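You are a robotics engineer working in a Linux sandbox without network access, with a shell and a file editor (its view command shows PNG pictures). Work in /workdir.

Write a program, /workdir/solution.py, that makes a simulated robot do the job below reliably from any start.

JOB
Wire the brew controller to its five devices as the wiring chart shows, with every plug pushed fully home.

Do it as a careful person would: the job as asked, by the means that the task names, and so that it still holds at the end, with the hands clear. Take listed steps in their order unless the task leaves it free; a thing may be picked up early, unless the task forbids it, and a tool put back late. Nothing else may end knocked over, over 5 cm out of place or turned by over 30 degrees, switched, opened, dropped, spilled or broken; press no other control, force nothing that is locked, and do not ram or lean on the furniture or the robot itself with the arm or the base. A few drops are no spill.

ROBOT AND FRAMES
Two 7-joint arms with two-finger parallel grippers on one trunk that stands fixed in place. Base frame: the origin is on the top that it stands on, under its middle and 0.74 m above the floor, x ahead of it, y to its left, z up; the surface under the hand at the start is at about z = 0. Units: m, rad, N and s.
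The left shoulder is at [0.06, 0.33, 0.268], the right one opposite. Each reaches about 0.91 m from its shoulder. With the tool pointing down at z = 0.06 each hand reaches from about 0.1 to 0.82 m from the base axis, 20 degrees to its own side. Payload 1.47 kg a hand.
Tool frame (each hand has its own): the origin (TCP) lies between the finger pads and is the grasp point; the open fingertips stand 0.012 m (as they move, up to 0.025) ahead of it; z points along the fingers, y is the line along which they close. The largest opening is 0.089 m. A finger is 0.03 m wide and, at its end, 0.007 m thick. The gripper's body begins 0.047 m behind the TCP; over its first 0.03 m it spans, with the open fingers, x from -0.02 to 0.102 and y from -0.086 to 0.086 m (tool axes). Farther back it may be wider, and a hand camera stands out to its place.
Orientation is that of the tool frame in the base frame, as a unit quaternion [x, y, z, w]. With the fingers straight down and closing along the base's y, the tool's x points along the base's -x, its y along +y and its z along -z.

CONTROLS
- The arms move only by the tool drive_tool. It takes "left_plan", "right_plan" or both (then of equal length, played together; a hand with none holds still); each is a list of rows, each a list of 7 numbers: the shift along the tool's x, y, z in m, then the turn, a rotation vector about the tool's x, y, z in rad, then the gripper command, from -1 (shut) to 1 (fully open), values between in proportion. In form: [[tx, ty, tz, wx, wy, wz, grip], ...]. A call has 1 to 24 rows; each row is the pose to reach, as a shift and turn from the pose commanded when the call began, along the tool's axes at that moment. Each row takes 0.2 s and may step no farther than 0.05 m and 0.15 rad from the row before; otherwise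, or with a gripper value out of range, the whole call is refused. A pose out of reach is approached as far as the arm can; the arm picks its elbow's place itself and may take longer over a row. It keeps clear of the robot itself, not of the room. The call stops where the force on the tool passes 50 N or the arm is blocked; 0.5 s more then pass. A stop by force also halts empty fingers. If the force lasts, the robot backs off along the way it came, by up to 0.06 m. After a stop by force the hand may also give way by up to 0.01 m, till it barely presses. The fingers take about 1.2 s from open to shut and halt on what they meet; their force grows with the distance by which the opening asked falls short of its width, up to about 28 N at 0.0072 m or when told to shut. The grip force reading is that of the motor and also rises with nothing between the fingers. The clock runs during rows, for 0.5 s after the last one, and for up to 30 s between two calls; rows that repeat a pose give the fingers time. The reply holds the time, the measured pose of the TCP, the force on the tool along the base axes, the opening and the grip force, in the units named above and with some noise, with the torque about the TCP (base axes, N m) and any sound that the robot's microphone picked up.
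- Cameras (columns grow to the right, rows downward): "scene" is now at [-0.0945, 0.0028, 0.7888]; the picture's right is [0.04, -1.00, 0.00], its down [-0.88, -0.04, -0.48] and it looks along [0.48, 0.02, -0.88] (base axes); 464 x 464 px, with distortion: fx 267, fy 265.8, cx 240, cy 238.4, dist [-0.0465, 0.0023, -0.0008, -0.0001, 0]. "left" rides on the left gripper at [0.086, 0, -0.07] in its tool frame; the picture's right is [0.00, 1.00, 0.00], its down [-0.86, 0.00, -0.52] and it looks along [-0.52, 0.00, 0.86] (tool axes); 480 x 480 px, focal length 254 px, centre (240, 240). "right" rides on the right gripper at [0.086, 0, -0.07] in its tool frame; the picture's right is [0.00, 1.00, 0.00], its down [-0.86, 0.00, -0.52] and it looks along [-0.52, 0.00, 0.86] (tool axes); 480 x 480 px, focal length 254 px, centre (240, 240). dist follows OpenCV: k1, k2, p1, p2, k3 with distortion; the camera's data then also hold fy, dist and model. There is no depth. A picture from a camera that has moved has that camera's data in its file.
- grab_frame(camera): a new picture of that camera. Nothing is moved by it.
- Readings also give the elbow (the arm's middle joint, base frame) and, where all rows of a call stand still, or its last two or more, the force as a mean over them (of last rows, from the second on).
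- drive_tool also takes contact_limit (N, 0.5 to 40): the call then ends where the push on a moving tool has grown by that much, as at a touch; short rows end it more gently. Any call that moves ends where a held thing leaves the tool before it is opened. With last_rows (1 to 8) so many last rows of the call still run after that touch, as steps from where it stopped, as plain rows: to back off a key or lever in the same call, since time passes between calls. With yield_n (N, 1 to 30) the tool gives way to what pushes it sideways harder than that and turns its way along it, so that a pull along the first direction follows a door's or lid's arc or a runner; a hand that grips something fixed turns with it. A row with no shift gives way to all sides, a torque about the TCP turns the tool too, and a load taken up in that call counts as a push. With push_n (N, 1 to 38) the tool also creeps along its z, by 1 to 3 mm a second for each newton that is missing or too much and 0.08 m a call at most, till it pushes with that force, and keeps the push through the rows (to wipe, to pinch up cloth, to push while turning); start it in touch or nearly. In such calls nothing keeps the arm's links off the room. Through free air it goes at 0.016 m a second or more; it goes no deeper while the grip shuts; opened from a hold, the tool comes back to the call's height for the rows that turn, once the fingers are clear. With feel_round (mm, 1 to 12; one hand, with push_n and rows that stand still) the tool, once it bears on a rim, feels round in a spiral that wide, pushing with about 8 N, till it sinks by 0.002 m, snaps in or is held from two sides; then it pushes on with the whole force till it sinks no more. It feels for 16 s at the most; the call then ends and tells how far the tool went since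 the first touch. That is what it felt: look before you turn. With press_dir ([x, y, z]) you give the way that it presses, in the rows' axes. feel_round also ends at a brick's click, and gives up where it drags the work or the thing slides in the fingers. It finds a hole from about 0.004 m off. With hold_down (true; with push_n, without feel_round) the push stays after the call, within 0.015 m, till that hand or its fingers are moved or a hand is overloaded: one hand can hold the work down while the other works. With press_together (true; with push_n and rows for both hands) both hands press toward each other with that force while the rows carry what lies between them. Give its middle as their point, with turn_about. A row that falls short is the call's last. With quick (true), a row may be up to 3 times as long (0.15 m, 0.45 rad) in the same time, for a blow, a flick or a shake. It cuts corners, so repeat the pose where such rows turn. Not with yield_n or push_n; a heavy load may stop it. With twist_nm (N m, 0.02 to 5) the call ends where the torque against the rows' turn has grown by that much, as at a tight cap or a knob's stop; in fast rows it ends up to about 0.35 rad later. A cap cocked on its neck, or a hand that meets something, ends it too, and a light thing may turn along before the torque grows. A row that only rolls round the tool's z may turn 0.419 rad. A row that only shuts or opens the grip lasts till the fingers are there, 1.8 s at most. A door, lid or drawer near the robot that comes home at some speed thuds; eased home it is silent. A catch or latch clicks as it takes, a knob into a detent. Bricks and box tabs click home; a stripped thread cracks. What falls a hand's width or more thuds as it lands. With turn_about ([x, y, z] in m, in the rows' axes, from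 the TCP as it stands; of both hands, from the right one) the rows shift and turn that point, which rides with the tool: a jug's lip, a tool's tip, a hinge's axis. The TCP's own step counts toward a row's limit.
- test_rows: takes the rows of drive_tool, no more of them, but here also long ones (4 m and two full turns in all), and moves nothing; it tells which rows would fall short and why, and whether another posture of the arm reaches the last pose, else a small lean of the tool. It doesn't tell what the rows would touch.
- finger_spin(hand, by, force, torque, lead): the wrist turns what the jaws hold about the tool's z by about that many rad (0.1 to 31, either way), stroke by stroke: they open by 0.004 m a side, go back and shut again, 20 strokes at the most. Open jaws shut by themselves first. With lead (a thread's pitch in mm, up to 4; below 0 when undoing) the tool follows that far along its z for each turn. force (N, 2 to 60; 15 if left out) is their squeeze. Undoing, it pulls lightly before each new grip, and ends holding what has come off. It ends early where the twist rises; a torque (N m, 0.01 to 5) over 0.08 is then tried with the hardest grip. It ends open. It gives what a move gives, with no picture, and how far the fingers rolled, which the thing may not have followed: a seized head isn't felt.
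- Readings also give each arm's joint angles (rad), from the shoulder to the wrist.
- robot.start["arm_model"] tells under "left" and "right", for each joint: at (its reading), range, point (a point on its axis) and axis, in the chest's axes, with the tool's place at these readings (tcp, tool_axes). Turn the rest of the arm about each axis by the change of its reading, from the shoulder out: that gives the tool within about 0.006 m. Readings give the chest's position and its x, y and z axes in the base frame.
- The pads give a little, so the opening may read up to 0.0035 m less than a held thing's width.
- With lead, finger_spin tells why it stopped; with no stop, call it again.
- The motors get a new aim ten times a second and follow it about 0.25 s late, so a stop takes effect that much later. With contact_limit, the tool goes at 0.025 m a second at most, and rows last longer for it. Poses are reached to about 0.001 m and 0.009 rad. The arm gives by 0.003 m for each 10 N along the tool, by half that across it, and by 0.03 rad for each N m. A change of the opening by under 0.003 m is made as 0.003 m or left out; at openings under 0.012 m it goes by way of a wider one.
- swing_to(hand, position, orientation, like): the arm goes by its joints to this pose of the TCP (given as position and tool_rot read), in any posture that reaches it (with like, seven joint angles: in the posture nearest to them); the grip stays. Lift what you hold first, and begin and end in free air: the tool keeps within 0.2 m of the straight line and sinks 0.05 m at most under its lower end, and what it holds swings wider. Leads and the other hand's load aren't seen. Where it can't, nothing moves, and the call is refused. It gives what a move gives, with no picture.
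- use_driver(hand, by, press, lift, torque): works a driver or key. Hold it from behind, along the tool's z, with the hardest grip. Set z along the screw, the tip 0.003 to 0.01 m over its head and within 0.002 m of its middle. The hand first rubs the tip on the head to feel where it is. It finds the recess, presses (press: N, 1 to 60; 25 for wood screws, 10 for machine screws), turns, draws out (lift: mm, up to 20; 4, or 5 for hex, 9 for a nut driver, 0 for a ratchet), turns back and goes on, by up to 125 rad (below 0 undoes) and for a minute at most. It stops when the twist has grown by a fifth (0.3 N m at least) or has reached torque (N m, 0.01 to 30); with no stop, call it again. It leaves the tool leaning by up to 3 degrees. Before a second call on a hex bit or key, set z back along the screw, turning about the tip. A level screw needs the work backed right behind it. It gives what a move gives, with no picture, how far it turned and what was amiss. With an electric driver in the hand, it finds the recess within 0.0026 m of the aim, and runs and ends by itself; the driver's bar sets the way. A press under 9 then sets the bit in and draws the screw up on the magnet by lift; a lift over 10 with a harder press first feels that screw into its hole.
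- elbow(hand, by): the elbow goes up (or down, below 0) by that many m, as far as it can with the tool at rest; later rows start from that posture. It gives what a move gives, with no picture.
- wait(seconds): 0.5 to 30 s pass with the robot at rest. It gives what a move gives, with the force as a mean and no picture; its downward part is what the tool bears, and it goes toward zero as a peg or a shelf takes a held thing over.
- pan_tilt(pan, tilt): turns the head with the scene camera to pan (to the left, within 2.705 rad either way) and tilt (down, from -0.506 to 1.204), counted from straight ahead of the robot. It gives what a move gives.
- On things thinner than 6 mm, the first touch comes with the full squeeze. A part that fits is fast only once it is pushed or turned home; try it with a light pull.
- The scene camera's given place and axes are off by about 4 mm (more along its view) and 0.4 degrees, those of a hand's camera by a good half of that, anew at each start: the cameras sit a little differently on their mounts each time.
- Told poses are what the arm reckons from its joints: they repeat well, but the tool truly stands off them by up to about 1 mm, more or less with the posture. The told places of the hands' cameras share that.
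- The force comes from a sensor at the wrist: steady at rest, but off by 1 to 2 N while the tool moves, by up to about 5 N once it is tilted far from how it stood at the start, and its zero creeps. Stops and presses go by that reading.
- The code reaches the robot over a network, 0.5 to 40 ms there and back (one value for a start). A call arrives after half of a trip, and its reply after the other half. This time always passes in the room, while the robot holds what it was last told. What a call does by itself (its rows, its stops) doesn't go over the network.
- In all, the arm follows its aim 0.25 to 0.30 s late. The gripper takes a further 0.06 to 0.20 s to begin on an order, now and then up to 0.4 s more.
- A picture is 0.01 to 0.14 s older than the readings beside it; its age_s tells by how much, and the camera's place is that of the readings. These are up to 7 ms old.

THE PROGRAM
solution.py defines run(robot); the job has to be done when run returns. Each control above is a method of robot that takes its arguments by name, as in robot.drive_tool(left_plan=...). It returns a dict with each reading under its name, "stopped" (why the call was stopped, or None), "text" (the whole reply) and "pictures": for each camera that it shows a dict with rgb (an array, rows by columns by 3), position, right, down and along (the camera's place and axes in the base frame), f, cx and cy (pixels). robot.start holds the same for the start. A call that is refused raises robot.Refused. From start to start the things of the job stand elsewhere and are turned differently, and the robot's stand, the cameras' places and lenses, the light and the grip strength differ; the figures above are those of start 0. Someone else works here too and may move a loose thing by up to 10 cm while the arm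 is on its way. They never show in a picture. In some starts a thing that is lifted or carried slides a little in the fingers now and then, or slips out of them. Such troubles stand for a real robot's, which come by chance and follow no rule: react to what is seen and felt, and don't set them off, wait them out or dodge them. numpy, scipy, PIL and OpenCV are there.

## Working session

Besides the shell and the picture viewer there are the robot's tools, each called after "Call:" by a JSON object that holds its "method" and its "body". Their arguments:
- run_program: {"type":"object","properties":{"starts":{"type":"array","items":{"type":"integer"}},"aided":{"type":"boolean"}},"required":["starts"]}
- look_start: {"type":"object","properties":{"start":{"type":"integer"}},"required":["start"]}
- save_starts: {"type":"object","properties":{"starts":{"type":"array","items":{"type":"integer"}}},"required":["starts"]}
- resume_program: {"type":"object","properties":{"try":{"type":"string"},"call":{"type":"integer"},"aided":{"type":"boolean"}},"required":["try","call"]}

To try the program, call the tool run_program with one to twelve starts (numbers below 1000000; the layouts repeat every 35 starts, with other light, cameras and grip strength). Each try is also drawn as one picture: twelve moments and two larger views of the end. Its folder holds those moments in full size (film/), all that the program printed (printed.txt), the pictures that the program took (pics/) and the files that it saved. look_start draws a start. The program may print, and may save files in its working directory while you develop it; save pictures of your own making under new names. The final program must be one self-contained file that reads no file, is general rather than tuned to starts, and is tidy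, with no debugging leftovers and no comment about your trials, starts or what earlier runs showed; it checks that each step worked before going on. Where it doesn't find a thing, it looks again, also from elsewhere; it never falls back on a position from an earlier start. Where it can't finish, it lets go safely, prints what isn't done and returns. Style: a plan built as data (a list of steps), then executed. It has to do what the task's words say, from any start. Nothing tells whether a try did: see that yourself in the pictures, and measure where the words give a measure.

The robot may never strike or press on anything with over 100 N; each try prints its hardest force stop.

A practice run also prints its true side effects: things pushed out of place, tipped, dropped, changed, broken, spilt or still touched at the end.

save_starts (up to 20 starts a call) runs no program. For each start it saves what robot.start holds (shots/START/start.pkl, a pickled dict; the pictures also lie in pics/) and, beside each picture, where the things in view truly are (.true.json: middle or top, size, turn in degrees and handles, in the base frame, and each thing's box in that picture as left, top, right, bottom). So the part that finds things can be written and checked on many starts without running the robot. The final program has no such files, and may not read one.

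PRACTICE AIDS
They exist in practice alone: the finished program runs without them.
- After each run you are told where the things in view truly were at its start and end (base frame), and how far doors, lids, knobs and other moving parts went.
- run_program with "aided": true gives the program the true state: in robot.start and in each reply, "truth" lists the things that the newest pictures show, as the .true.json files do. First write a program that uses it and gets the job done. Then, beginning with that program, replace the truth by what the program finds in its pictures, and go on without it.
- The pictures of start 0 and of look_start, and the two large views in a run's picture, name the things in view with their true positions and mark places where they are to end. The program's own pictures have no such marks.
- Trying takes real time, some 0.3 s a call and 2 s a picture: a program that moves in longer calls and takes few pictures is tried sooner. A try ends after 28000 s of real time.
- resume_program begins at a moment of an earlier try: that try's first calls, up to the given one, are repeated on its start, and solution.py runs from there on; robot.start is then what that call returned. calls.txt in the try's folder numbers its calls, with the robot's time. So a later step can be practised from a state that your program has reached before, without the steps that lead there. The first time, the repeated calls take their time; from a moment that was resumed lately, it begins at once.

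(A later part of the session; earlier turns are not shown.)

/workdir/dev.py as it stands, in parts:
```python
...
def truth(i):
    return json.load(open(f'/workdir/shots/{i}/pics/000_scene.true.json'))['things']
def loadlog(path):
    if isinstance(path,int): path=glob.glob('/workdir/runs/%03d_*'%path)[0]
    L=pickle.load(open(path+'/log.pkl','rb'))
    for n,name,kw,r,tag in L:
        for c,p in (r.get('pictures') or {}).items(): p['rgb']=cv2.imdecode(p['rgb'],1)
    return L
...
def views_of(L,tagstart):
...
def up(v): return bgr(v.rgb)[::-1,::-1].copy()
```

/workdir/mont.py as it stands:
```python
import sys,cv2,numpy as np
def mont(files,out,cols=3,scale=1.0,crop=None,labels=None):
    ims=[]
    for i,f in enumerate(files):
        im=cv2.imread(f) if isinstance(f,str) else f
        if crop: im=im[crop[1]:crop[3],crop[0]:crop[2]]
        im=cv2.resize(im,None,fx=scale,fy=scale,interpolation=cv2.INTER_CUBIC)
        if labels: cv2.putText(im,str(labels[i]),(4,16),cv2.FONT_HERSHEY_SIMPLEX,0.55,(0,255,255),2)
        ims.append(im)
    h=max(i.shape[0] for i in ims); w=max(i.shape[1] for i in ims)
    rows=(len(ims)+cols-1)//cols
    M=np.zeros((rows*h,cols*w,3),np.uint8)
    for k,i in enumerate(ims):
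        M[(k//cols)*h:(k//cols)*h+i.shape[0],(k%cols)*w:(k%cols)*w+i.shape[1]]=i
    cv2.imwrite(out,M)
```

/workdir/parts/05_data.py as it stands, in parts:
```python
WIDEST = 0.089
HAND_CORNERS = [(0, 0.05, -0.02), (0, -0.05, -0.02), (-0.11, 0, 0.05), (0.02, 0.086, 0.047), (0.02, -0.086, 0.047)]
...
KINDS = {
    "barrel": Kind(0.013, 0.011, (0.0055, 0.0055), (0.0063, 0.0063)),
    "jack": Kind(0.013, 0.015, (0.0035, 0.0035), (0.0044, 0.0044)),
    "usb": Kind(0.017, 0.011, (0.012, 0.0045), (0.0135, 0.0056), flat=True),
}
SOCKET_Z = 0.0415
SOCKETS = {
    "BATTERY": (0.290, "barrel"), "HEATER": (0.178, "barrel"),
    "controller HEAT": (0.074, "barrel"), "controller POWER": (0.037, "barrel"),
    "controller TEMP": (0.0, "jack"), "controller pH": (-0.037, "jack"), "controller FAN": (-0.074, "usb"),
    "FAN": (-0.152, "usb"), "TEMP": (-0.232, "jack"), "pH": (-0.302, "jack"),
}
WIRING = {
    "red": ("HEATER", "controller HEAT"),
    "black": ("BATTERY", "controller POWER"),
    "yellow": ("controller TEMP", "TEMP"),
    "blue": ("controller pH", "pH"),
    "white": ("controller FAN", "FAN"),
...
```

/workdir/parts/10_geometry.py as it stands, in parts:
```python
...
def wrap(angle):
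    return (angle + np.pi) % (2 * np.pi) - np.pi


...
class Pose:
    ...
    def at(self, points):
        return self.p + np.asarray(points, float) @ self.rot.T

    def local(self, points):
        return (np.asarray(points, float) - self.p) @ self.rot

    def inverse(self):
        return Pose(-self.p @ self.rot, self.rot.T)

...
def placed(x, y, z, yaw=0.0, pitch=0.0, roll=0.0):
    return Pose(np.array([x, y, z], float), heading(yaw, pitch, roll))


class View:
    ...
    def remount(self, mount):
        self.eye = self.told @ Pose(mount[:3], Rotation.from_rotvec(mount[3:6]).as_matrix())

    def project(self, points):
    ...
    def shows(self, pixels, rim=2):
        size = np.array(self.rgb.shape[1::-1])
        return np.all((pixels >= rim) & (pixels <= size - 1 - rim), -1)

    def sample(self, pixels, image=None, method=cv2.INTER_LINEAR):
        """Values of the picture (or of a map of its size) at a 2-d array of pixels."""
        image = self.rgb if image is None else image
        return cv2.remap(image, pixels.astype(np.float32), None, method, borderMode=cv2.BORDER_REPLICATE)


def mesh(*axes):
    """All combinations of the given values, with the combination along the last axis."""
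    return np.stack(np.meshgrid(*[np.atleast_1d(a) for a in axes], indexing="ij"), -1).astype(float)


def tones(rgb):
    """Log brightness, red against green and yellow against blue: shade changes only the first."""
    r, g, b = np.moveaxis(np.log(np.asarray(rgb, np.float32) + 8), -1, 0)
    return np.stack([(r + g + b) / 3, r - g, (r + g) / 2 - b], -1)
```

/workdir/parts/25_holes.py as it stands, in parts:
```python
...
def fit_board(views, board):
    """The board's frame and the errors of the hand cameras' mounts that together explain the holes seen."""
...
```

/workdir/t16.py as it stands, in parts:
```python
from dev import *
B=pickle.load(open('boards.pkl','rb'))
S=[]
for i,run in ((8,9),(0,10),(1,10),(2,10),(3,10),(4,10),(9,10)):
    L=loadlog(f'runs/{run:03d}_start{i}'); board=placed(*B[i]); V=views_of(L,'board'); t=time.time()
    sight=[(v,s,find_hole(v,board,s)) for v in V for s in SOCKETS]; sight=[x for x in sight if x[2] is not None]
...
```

View /workdir/tmp/a.png

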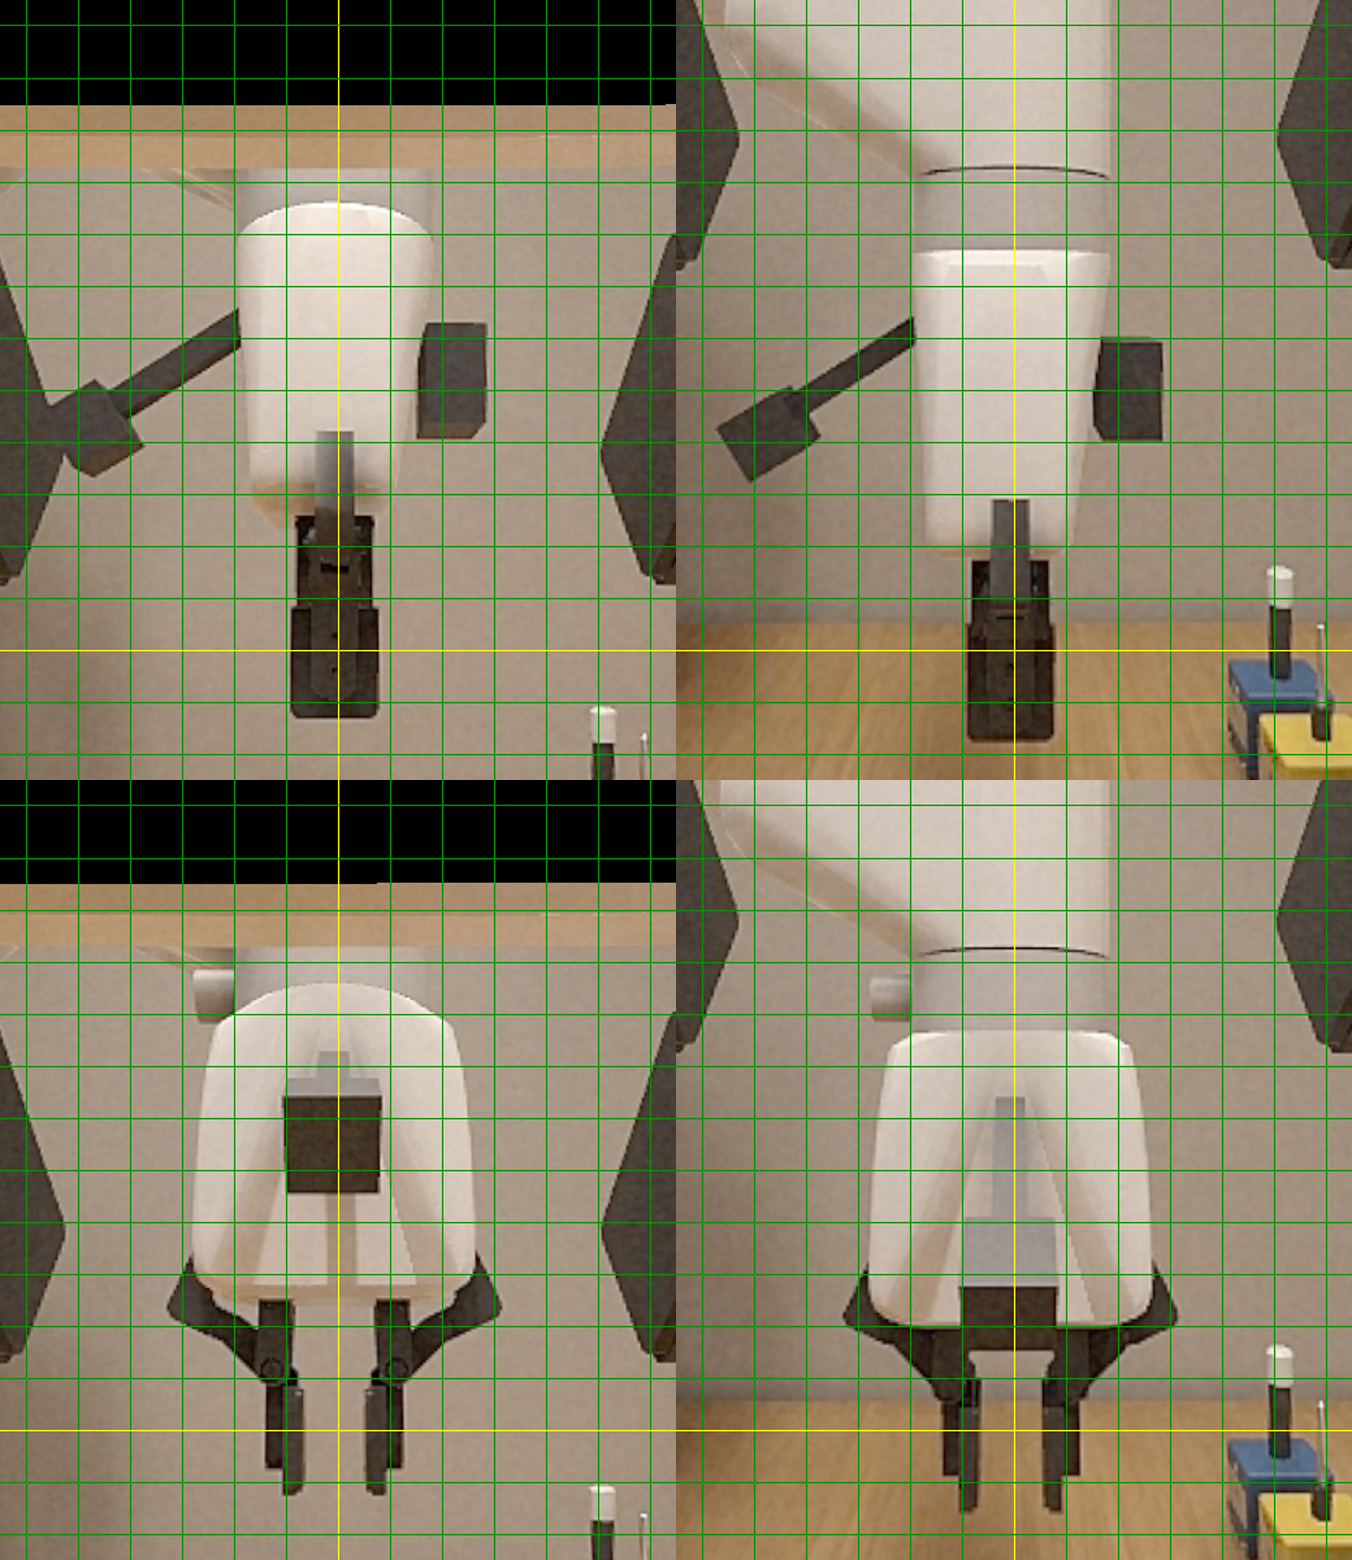

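```bash
cd /workdir && cat > t20.py <<'EOF'
from dev import *
B=pickle.load(open('boards.pkl','rb'))
L=loadlog('runs/010_start2'); V=views_of(L,'board'); b,m,_=fit_board(V,placed(*B[2]))
ims=[]
def box(v,im,x0,x1,y0,y1,z0,z1,s):
    C=mesh([x0,x1],[y0,y1],[z0,z1]).reshape(-1,3); px=(479-v.project(b.at(C))+0.5)*s-0.5
    for i in range(8):
        for j in range(i):
            if bin(i^j).count('1')==1: cv2.line(im,tuple(px[i].astype(int)),tuple(px[j].astype(int)),(0,255,0),1)
W=[V[0],V[3]]+views_of(L,'flip')
for v in W:
    v.remount(m[v.side]); s=1.6; im=cv2.resize(up(v),None,fx=s,fy=s,interpolation=cv2.INTER_CUBIC)
    box(v,im,-0.003,0.1,-0.34,0.335,0,0.012,s); box(v,im,0,0.07,-0.094,0.094,0.012,0.073,s)
    box(v,im,0.022,0.034,-0.308,-0.296,0.065,0.135,s); box(v,im,0.025,0.031,-0.235,-0.229,0.065,0.135,s); box(v,im,0,0.06,-0.182,-0.122,0.012,0.073,s)
    ims.append(im)
mont(ims,'tmp/a.png',2)
for i,run in ((8,9),(0,10),(1,10),(2,10),(3,10),(4,10),(9,10)):
    L=loadlog(f'runs/{run:03d}_start{i}'); b,m,_=fit_board(views_of(L,'board'),placed(*B[i])); T=[t for t in truth(i) if t['name'].endswith('plug')]
    acc={}
    for v in views_of(L,'h'):
        v.remount(m[v.side]); P=b.at(mesh(np.arange(-0.3,-0.03,0.004),np.arange(-0.4,0.35,0.004),0)[:,:,0]); px=v.project(P); ok=v.shows(px)&(px[...,1]<265)
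        ref=np.median(tones(v.sample(px))[ok],0)
        for t in T:
            q=placed(*t['centre'],np.radians(t['yaw']+90)); px=v.project(q.at(mesh(np.linspace(-0.009,0.005,5),[-0.002,0,0.002],0.006)[:,:,0]))
            if (v.shows(px)&(px[...,1]<262)).all(): acc.setdefault(t['name'][:-5],[]).append(np.median(tones(v.sample(px)).reshape(-1,3),0)-ref)
        acc.setdefault('ref',[]).append(ref)
    print(i,' '.join('%s %s±%s'%(k[:3],np.round(np.mean(acc[k],0),2),np.round(np.std(acc[k],0),2)) for k in ['ref',*WIRING] if k in acc).replace('  ',' '))
EOF
python t20.py
```

```text
8 ref [4.69 0.24 0.5 ]±[0.07 0.02 0.03] red [-0.41 0.75 0.17]±[0.28 0.13 0.1 ] bla [-0.67 -0.19 -0.4 ]±[0.18 0.01 0.02] yel [-0.16 -0.01 0.9 ]±[0.3 0.06 0.3 ] blu [-0.24 -0.66 -1.21]±[0.27 0.06 0.05] whi [ 0.49 -0.22 -0.42]±[0.25 0.04 0.06]
0 ref [4.87 0.26 0.48]±[0.09 0.01 0.02] red [-0.36 0.77 0.19]±[0.3 0.08 0.05] bla [-0.69 -0.19 -0.39]±[0.28 0.02 0.03] yel [-0.21 -0.01 0.87]±[0.3 0.07 0.27] blu [-0.32 -0.66 -1.19]±[0.39 0.06 0.02] whi [ 0.37 -0.21 -0.4 ]±[0.24 0.03 0.05]
1 ref [4.91 0.26 0.52]±[0.08 0.01 0.03] red [-0.49 0.78 0.2 ]±[0.35 0.07 0.04] bla [-0.69 -0.19 -0.39]±[0.2 0.01 0.02] yel [-0.26 -0.01 0.91]±[0.33 0.06 0.3 ] blu [-0.3 -0.68 -1.21]±[0.35 0.07 0.04] whi [ 0.4 -0.21 -0.41]±[0.25 0.03 0.06]
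2 ref [4.74 0.31 0.59]±[0.08 0.01 0.02] red [-0.39 0.69 0.11]±[0.43 0.2 0.14] bla [-0.56 -0.2 -0.43]±[0.32 0.02 0.03] yel [-0.14 -0.03 1.02]±[0.2 0.03 0.12] blu [-0.25 -0.7 -1.25]±[0.35 0.08 0.07] whi [ 0.5 -0.24 -0.46]±[0.22 0.04 0.05]
3 ref [4.86 0.27 0.53]±[0.08 0.02 0.02] red [-0.36 0.76 0.2 ]±[0.25 0.09 0.06] bla [-0.77 -0.18 -0.37]±[0.33 0.02 0.05] yel [-0.18 -0.02 0.81]±[0.27 0.05 0.27] blu [-0.2 -0.65 -1.17]±[0.29 0.06 0.05] whi [ 0.32 -0.2 -0.38]±[0.28 0.04 0.07]
4 ref [4.91 0.25 0.48]±[0.07 0.01 0.02] red [-0.67 0.85 0.26]±[0.43 0.03 0.04] bla [-0.63 -0.19 -0.39]±[0.31 0.03 0.05] yel [-0.18 -0.02 0.82]±[0.34 0.07 0.24] blu [-0.18 -0.66 -1.18]±[0.3 0.06 0.04] whi [ 0.19 -0.19 -0.36]±[0.42 0.05 0.09]
9 ref [4.66 0.26 0.47]±[0.16 0.01 0.02] red [-0.67 0.82 0.23]±[0.48 0.05 0.05] bla [-0.76 -0.21 -0.42]±[0.28 0.02 0.04] yel [-0.23 0.01 0.98]±[0.29 0.05 0.09] blu [-0.27 -0.7 -1.24]±[0.26 0.04 0.03] whi [ 0.41 -0.21 -0.4 ]±[0.29 0.02 0.04]
```

View /workdir/tmp/a.png

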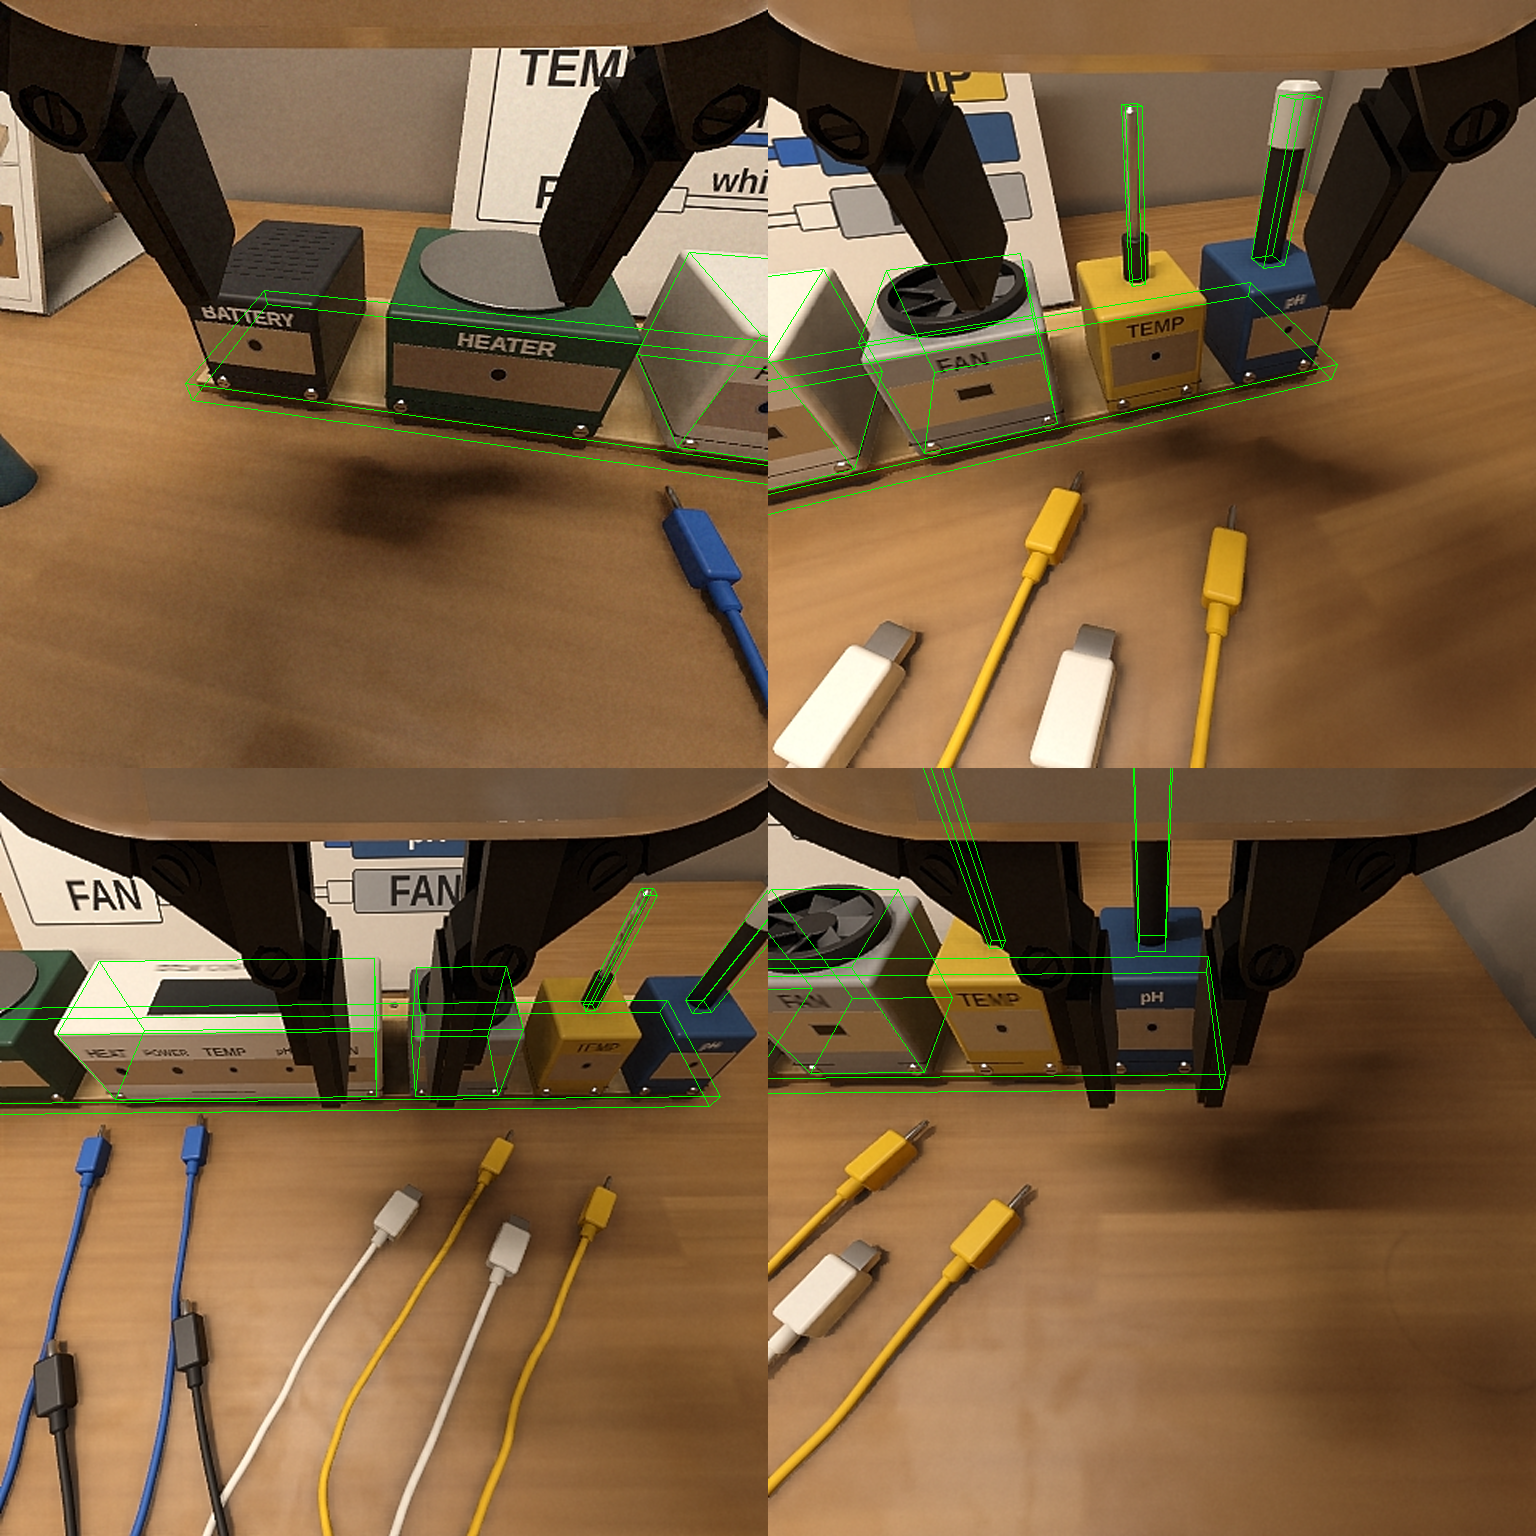

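```bash
cd /workdir && cat >> parts/05_data.py <<'EOF'
EOF
python - <<'EOF'
s=open('/workdir/parts/05_data.py').read()
s=s.replace('SOCKET_Z = 0.0415','BODY, NECK, PLUG_Z = 0.025, 0.010, 0.0065\nSOCKET_Z = 0.0415')
s=s.rstrip()+'''
# How each lead's tones differ from the table's.
LEAD_TONES = {
    "red": (-0.4, 0.78, 0.2), "black": (-0.75, -0.2, -0.4), "yellow": (-0.1, -0.02, 0.95),
    "blue": (-0.25, -0.67, -1.2), "white": (0.5, -0.21, -0.4),
}


def kind_of(colour):
    return KINDS[SOCKETS[WIRING[colour][0]][1]]


'''
open('/workdir/parts/05_data.py','w').write(s)
EOF
cat > parts/30_table.py <<'EOF'
# ---------------------------------------------------------------- seeing the leads

@dataclass(eq=False)
class Plug:
    """A plug as seen: the middle of its body's front and its cord's course, in the board's frame."""
    colour: str
    pose: Pose
    score: float
    cord: np.ndarray


class TopView:
    """The table in front of the board as a map of lead colours, put together from hand pictures."""
    CELL, CORNER, SIZE = 0.001, np.array([-0.42, -0.53]), (419, 1020)

    def __init__(self, views, board, z=PLUG_Z):
        self.z = z
        self.eyes = np.array([board.local(view.eye.p) for view in views])
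        cells = mesh(*[c + self.CELL * np.arange(n) for c, n in zip(self.CORNER, self.SIZE)], z)[:, :, 0]
        self.slant = np.full(self.SIZE, np.inf, np.float32)
        self.source = np.zeros(self.SIZE, int)
        contrast = np.zeros((*self.SIZE, 3), np.float32)
        for index, (view, eye) in enumerate(zip(views, self.eyes)):
            pixels = view.project(board.at(cells))
            seen = view.shows(pixels) & (pixels[..., 1] < FINGER_ROW)
            slant = np.linalg.norm(cells[..., :2] - eye[:2], axis=-1) / (eye[2] - z)
            better = seen & (slant < self.slant)
            if better.any():
                contrast[better] = self.against_table(tones(view.sample(pixels)), seen, slant < 0.8)[better]
                self.slant[better], self.source[better] = slant[better], index
        self.seen = np.isfinite(self.slant)
        self.shares = self.sort_colours(cv2.GaussianBlur(contrast, (0, 0), 0.7))
        self.busy = sum(self.shares.values())

    @staticmethod
    def against_table(picture, seen, near):
        """The tones less those of the bare table close by."""
        contrast = picture - np.median(picture[seen & near] if (seen & near).any() else picture[seen], 0)
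        bare = (seen & (np.linalg.norm(contrast[..., 1:], axis=-1) < 0.22)).astype(np.uint8)
        weight = cv2.erode(bare, np.ones((3, 3))).astype(np.float32)[..., None]
        blurred = cv2.GaussianBlur(np.dstack([contrast * weight, weight]), (0, 0), 9)
        return contrast - blurred[..., :3] / (blurred[..., 3:] + 0.01)

    @staticmethod
    def sort_colours(contrast):
        """For each lead colour, the share of each cell that shows it."""
        stress = np.float32([0.4, 1, 1])
        models, contrast = np.float32(list(LEAD_TONES.values())) * stress, contrast * stress
        along, size = contrast @ models.T, (models ** 2).sum(1)
        likely = np.clip(along / size, 0.55, 1.6)
        best = (likely ** 2 * size - 2 * likely * along).argmin(-1)
        shares = np.clip((along / size - 0.15) / 0.6, 0, 1)
        return {colour: shares[..., k] * (best == k) for k, colour in enumerate(LEAD_TONES)}

    def read(self, layer, points):
        cells = (np.asarray(points)[..., :2] - self.CORNER) / self.CELL
        return ndimage.map_coordinates(layer, np.moveaxis(cells, -1, 0), order=1, output=np.float32)

    def apparent(self, point):
        """Where a point above the table shows in the map."""
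        cell = np.clip((point[:2] - self.CORNER) / self.CELL, 0, np.array(self.SIZE) - 1).astype(int)
        eye = self.eyes[self.source[tuple(cell)]]
        return eye + (point - eye) * (eye[2] - self.z) / (eye[2] - point[2])

    def fit_plug(self, colour, middle):
        """The plug that best explains a blob of a lead's colour."""
        half, layer = kind_of(colour).width / 2, self.shares[colour]
        points = mesh(np.arange(-0.0445, 0.0085, 0.001), np.arange(-0.013, 0.0131, 0.001)).reshape(-1, 2)
        x, y = points[:, 0], np.abs(points[:, 1])
        body = np.maximum(np.abs(x + BODY / 2) - BODY / 2, y - half)
        neck = np.maximum(np.abs(x + BODY + NECK / 2) - NECK / 2, y - 0.0035)
        tip = (x > 0) & (y < kind_of(colour).section[0] / 2 + 0.001)
        outside = np.minimum(body, neck)
        used = (outside < 0.005) & (x > -BODY - NECK) & ~tip
        points, weights = points[used] + (BODY / 2, 0), -np.tanh(outside[used] / 0.001)
        weights /= weights.clip(0).sum()
        poses = mesh(middle[0] + 0.004 * np.arange(-2, 3), middle[1] + 0.004 * np.arange(-2, 3),
                     np.arange(0, 2 * np.pi, np.pi / 12)).reshape(-1, 3)
        for step in (0.0015, 0.0006, 0.0002, 0.0):
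            px, py, yaw = poses.T[:, :, None]
            spots = np.stack([px + np.cos(yaw) * points[:, 0] - np.sin(yaw) * points[:, 1],
                              py + np.sin(yaw) * points[:, 0] + np.cos(yaw) * points[:, 1]], -1)
            scores = self.read(layer, spots) @ weights
            best = poses[scores.argmax()]
            near = step * np.arange(-2, 3)
            poses = best + mesh(near, near, 50 * near).reshape(-1, 3)
        pose = placed(best[0], best[1], self.z, best[2]) @ placed(BODY / 2, 0, 0)
        return Plug(colour, pose, scores.max(), self.trace_cord(colour, pose))

    def trace_cord(self, colour, pose):
        """Points along the cord from the plug's neck on, for as far as it can be followed."""
        layer = cv2.GaussianBlur(self.shares[colour], (0, 0), 1.2)
        here, way, course, hidden = pose.at((-BODY - NECK, 0, 0))[:2], pose.yaw + np.pi, [], 0
        while len(course) < 45 and hidden < 6:
            bends = np.linspace(-0.45, 0.45, 19)
            rays = np.stack([np.cos(way + bends), np.sin(way + bends)], -1)
            seen = self.read(layer, here + rays[:, None] * np.array([0.004, 0.008, 0.012, 0.016])[:, None])
            best = (seen @ (0.4, 0.3, 0.2, 0.1) - 0.2 * np.abs(bends)).argmax()
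            here, way = here + 0.004 * rays[best], way + bends[best]
            hidden = 0 if seen[best, 0] > 0.35 else hidden + 1
            course.append(here)
        return np.array(course[:len(course) - hidden]).reshape(-1, 2)

    def plugs(self, colour, seated=()):
        """The likeliest plugs of a colour that lie on the table, given the sockets that hold one already."""
        blobs = cv2.GaussianBlur(self.shares[colour], (0, 0), 4)
        peaks = np.argwhere((blobs > 0.5) & (blobs == ndimage.maximum_filter(blobs, 15)))
        raised = [self.apparent(np.array([-BODY / 2, SOCKETS[socket][0], SOCKET_Z])) for socket in seated]
        found = []
        for peak in sorted(peaks, key=lambda peak: -blobs[tuple(peak)])[:14]:
            plug = self.fit_plug(colour, self.CORNER + self.CELL * peak)
            if plug.score > 0.45 and len(plug.cord) >= 3:
                found.append(plug)
        kept, taken = [], raised
        for plug in sorted(found, key=lambda plug: -plug.score):
            middle = plug.pose.at((-BODY / 2, 0, 0))
            if all(np.linalg.norm(middle - other) > 0.0115 for other in taken):
                kept, taken = kept + [plug], taken + [middle]
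        return kept[:2 - len(seated)]


EOF
sed -i 's/^WIDEST = 0.089/WIDEST = 0.089\nFINGER_ROW = 258/' parts/05_data.py
cat >> dev.py <<'EOF'
COL={'red':(0,0,255),'black':(60,60,60),'yellow':(0,220,255),'blue':(255,80,0),'white':(255,255,255)}
def draw_top(T,plugs=(),s=1.0):
    im=np.zeros((*T.SIZE,3),np.float32); im[T.seen]=(90,140,120)
    for c,m in T.shares.items(): im=im*(1-m[...,None])+m[...,None]*np.array(COL[c])
    im=cv2.resize(im.astype(np.uint8)[::-1,::-1].copy(),None,fx=s,fy=s)
    def px(P): c=(np.asarray(P)[...,:2]-T.CORNER)/T.CELL; return np.round((np.stack([T.SIZE[1]-0.5-c[...,1],T.SIZE[0]-0.5-c[...,0]],-1)*s-0.5)*16).astype(np.int32)
    for p in plugs:
        k=kind_of(p.colour); w=k.width/2
        cv2.polylines(im,[px(p.pose.at([(0,w,0),(-BODY,w,0),(-BODY,-w,0),(0,-w,0),(0,0,0),(k.tip,0,0),(0,0,0)]))],True,(255,0,255),1,cv2.LINE_AA,4)
        if len(p.cord): cv2.polylines(im,[px(p.cord)],False,(255,0,255),1,cv2.LINE_AA,4)
        cv2.putText(im,'%.2f'%p.score,tuple((px(p.pose.p)//16+(8,0)).tolist()),0,0.4,(0,0,0),1)
    return im
def true_pose(t,board):
    kind=kind_of(t['name'].split()[0])
    return board.inverse()@placed(*t['centre'],np.radians(t['yaw']+90))@placed(t['size'][2]/2-kind.tip,0,0)
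EOF
cat > t21.py <<'EOF'
from dev import *
B=pickle.load(open('boards.pkl','rb')); ims=[]
for i,run in ((8,9),(0,10),(1,10),(2,10),(3,10),(4,10),(9,10)):
    L=loadlog(f'runs/{run:03d}_start{i}'); b,m,_=fit_board(views_of(L,'board'),placed(*B[i])); TT=[t for t in truth(i) if t['name'].endswith('plug')]
    V=views_of(L,'high')
    for v in V: v.remount(m[v.side])
    t0=time.time(); T=TopView(V,b); t1=time.time(); P=[p for c in WIRING for p in T.plugs(c)]; t2=time.time()
    o=''
    for t in TT:
        q=true_pose(t,b); c=[p for p in P if p.colour==t['name'][:-5] and np.linalg.norm(p.pose.p-q.p)<0.03]
        o+=' %s(%s)'%(t['name'][:3],'%.1f %.1f %.0f'%(*(q.local(c[0].pose.p)[:2]*1000),np.degrees(wrap(c[0].pose.yaw-q.yaw))) if c else 'MISS')
    print(i,len(P),o,'%.1f %.1f'%(t1-t0,t2-t1)); ims.append(draw_top(T,P)[:340,60:920])
mont(ims,'tmp/a.png',2,0.95)
EOF
python t21.py
```

```text
8 8  red(-2.2 0.6 0) red(-0.9 0.7 -1) bla(MISS) bla(MISS) blu(1.2 -0.4 -1) blu(2.0 1.1 0) whi(1.0 -0.3 0) whi(0.2 -0.9 -1) yel(-2.5 -0.6 -1) yel(-0.5 -0.4 -0) 0.6 0.9
0 8  red(0.3 -1.0 -0) red(0.4 -1.0 -1) bla(1.3 -1.3 -1) bla(MISS) blu(3.4 -1.8 -3) blu(1.8 -0.7 1) whi(-2.9 -0.9 -2) whi(1.9 1.5 2) yel(MISS) yel(-0.8 -0.3 -0) 0.5 1.0
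1 8  red(-1.0 -0.9 -0) red(0.4 0.3 1) bla(0.3 -1.5 -3) bla(MISS) blu(1.6 0.3 0) blu(2.7 0.5 1) whi(1.7 -0.2 -0) whi(2.9 2.1 2) yel(MISS) yel(0.2 -0.6 -2) 0.5 1.0
2 10  red(0.0 -0.1 0) red(0.6 -0.1 0) bla(1.5 1.7 3) bla(2.0 0.2 0) blu(2.9 -0.1 1) blu(3.1 -1.9 -5) whi(-1.0 1.1 1) whi(2.3 2.5 2) yel(MISS) yel(1.1 0.3 0) 0.5 1.0
3 9  red(0.8 0.8 -0) red(1.1 0.7 -1) bla(MISS) bla(1.5 -1.1 -2) blu(1.1 1.5 2) blu(1.0 1.3 0) whi(0.4 0.4 -1) whi(1.1 0.3 -1) yel(-0.7 0.3 1) yel(0.9 -0.6 -2) 0.6 1.2
4 8  red(-22.4 -7.7 -9) red(-16.8 -2.1 2) bla(3.1 -2.0 -0) bla(MISS) blu(MISS) blu(1.1 -1.6 1) whi(1.5 1.9 5) whi(2.0 0.3 1) yel(-12.6 -0.4 4) yel(-0.4 -2.5 -1) 0.5 1.1
9 9  red(-11.7 -7.1 -12) red(1.3 1.2 2) bla(1.2 -0.1 -1) bla(MISS) blu(2.0 1.3 1) blu(2.8 1.3 1) whi(2.1 -1.3 -2) whi(2.5 1.9 1) yel(-3.1 0.9 0) yel(-11.8 2.5 3) 0.5 1.1
```

View /workdir/tmp/a.png

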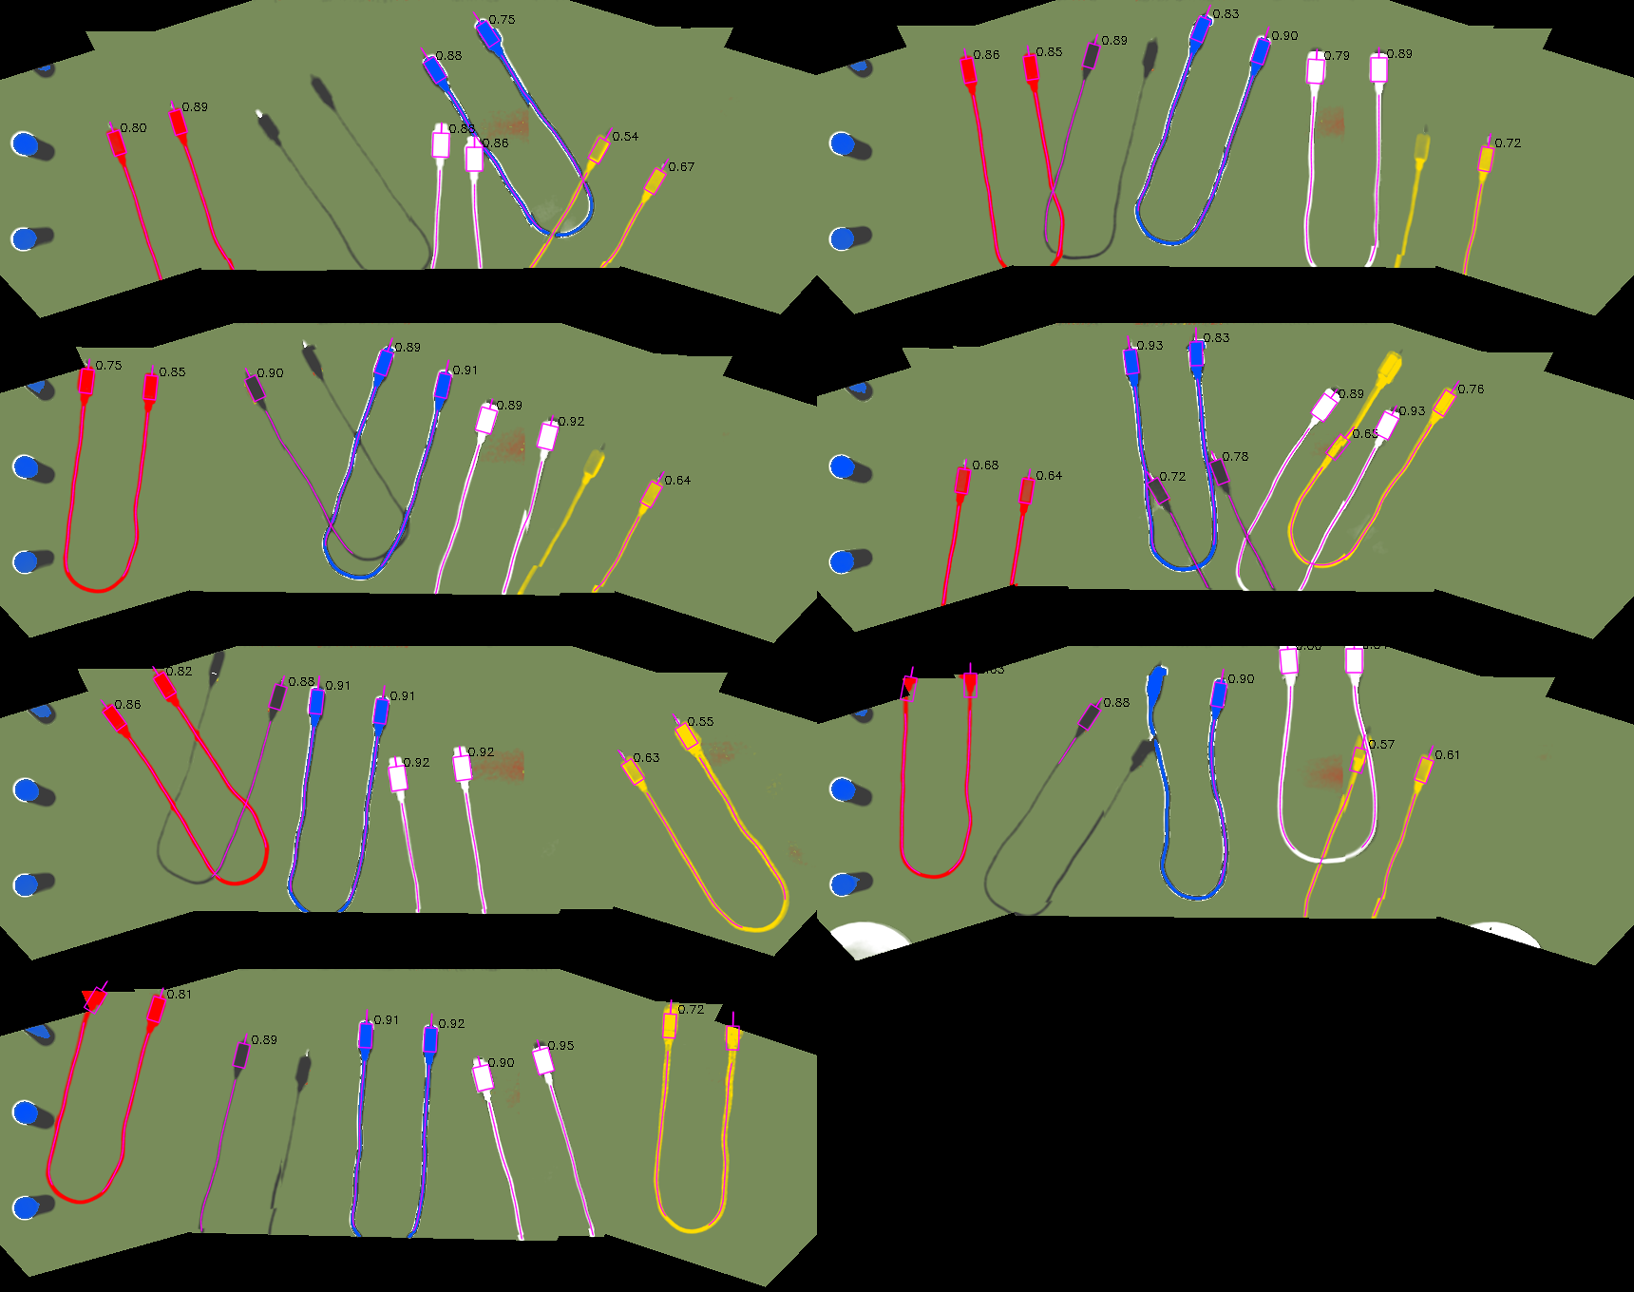

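```bash
cd /workdir && cat > t22.py <<'EOF'
from dev import *
B=pickle.load(open('boards.pkl','rb')); acc={}; tab=[]
for i,run in ((8,9),(0,10),(1,10),(2,10),(3,10),(4,10),(9,10)):
    L=loadlog(f'runs/{run:03d}_start{i}'); b,m,_=fit_board(views_of(L,'board'),placed(*B[i])); TT=[t for t in truth(i) if t['name'].endswith('plug')]
    for v in views_of(L,'h')[::1]:
        v.remount(m[v.side]); T=TopView.__new__(TopView)
        cells=mesh(*[c+T.CELL*np.arange(n) for c,n in zip(T.CORNER,T.SIZE)],0.012)[:,:,0]; px=v.project(b.at(cells)); seen=v.shows(px)&(px[...,1]<258)
        eye=b.local(v.eye.p); slant=np.linalg.norm(cells[...,:2]-eye[:2],axis=-1)/eye[2]
        pic=tones(v.sample(px)); C=T.against_table(pic,seen,slant<0.8)
        for t in TT:
            q=true_pose(t,b); pts=q.at(mesh(np.linspace(-0.02,-0.005,6),[-0.003,0,0.003],0).reshape(-1,3))
            if T.read(seen.astype(float),pts).min()>0.99 and T.read(slant,pts).max()<0.7:
                acc.setdefault(t['name'][:-5],[]).append([np.median(T.read(C[...,k],pts)) for k in range(3)])
        if v.tag=='high':
            G=pic-np.median(pic[seen&(slant<0.8)],0); ok=seen&(slant<0.7)&(cells[...,1]<0.33); tab.append(cv2.GaussianBlur(G,(0,0),0.7)[ok][::25])
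tab=np.concatenate(tab)
ims=[]
for a,bb in ((0,1),(0,2),(1,2)):
    im=np.full((600,600,3),200,np.uint8); f=lambda p:(int(300+p[a]*180),int(300-p[bb]*180))
    for p in tab: 
        x,y=f(p)
        if 0<=x<600 and 0<=y<600: im[y,x]=(90,140,120)
    for k in np.arange(-1.5,1.6,0.5): cv2.line(im,(int(300+k*180),0),(int(300+k*180),600),(160,160,160)); cv2.line(im,(0,int(300+k*180)),(600,int(300+k*180)),(160,160,160))
    for c in acc:
        for p in acc[c]: cv2.circle(im,f(p),3,COL[c],-1); cv2.circle(im,f(p),3,(0,0,0),1)
    ims.append(im)
mont(ims,'tmp/a.png',3,labels=['L-a','L-b','a-b'])
EOF
python t22.py
```

```text
(no output)
```

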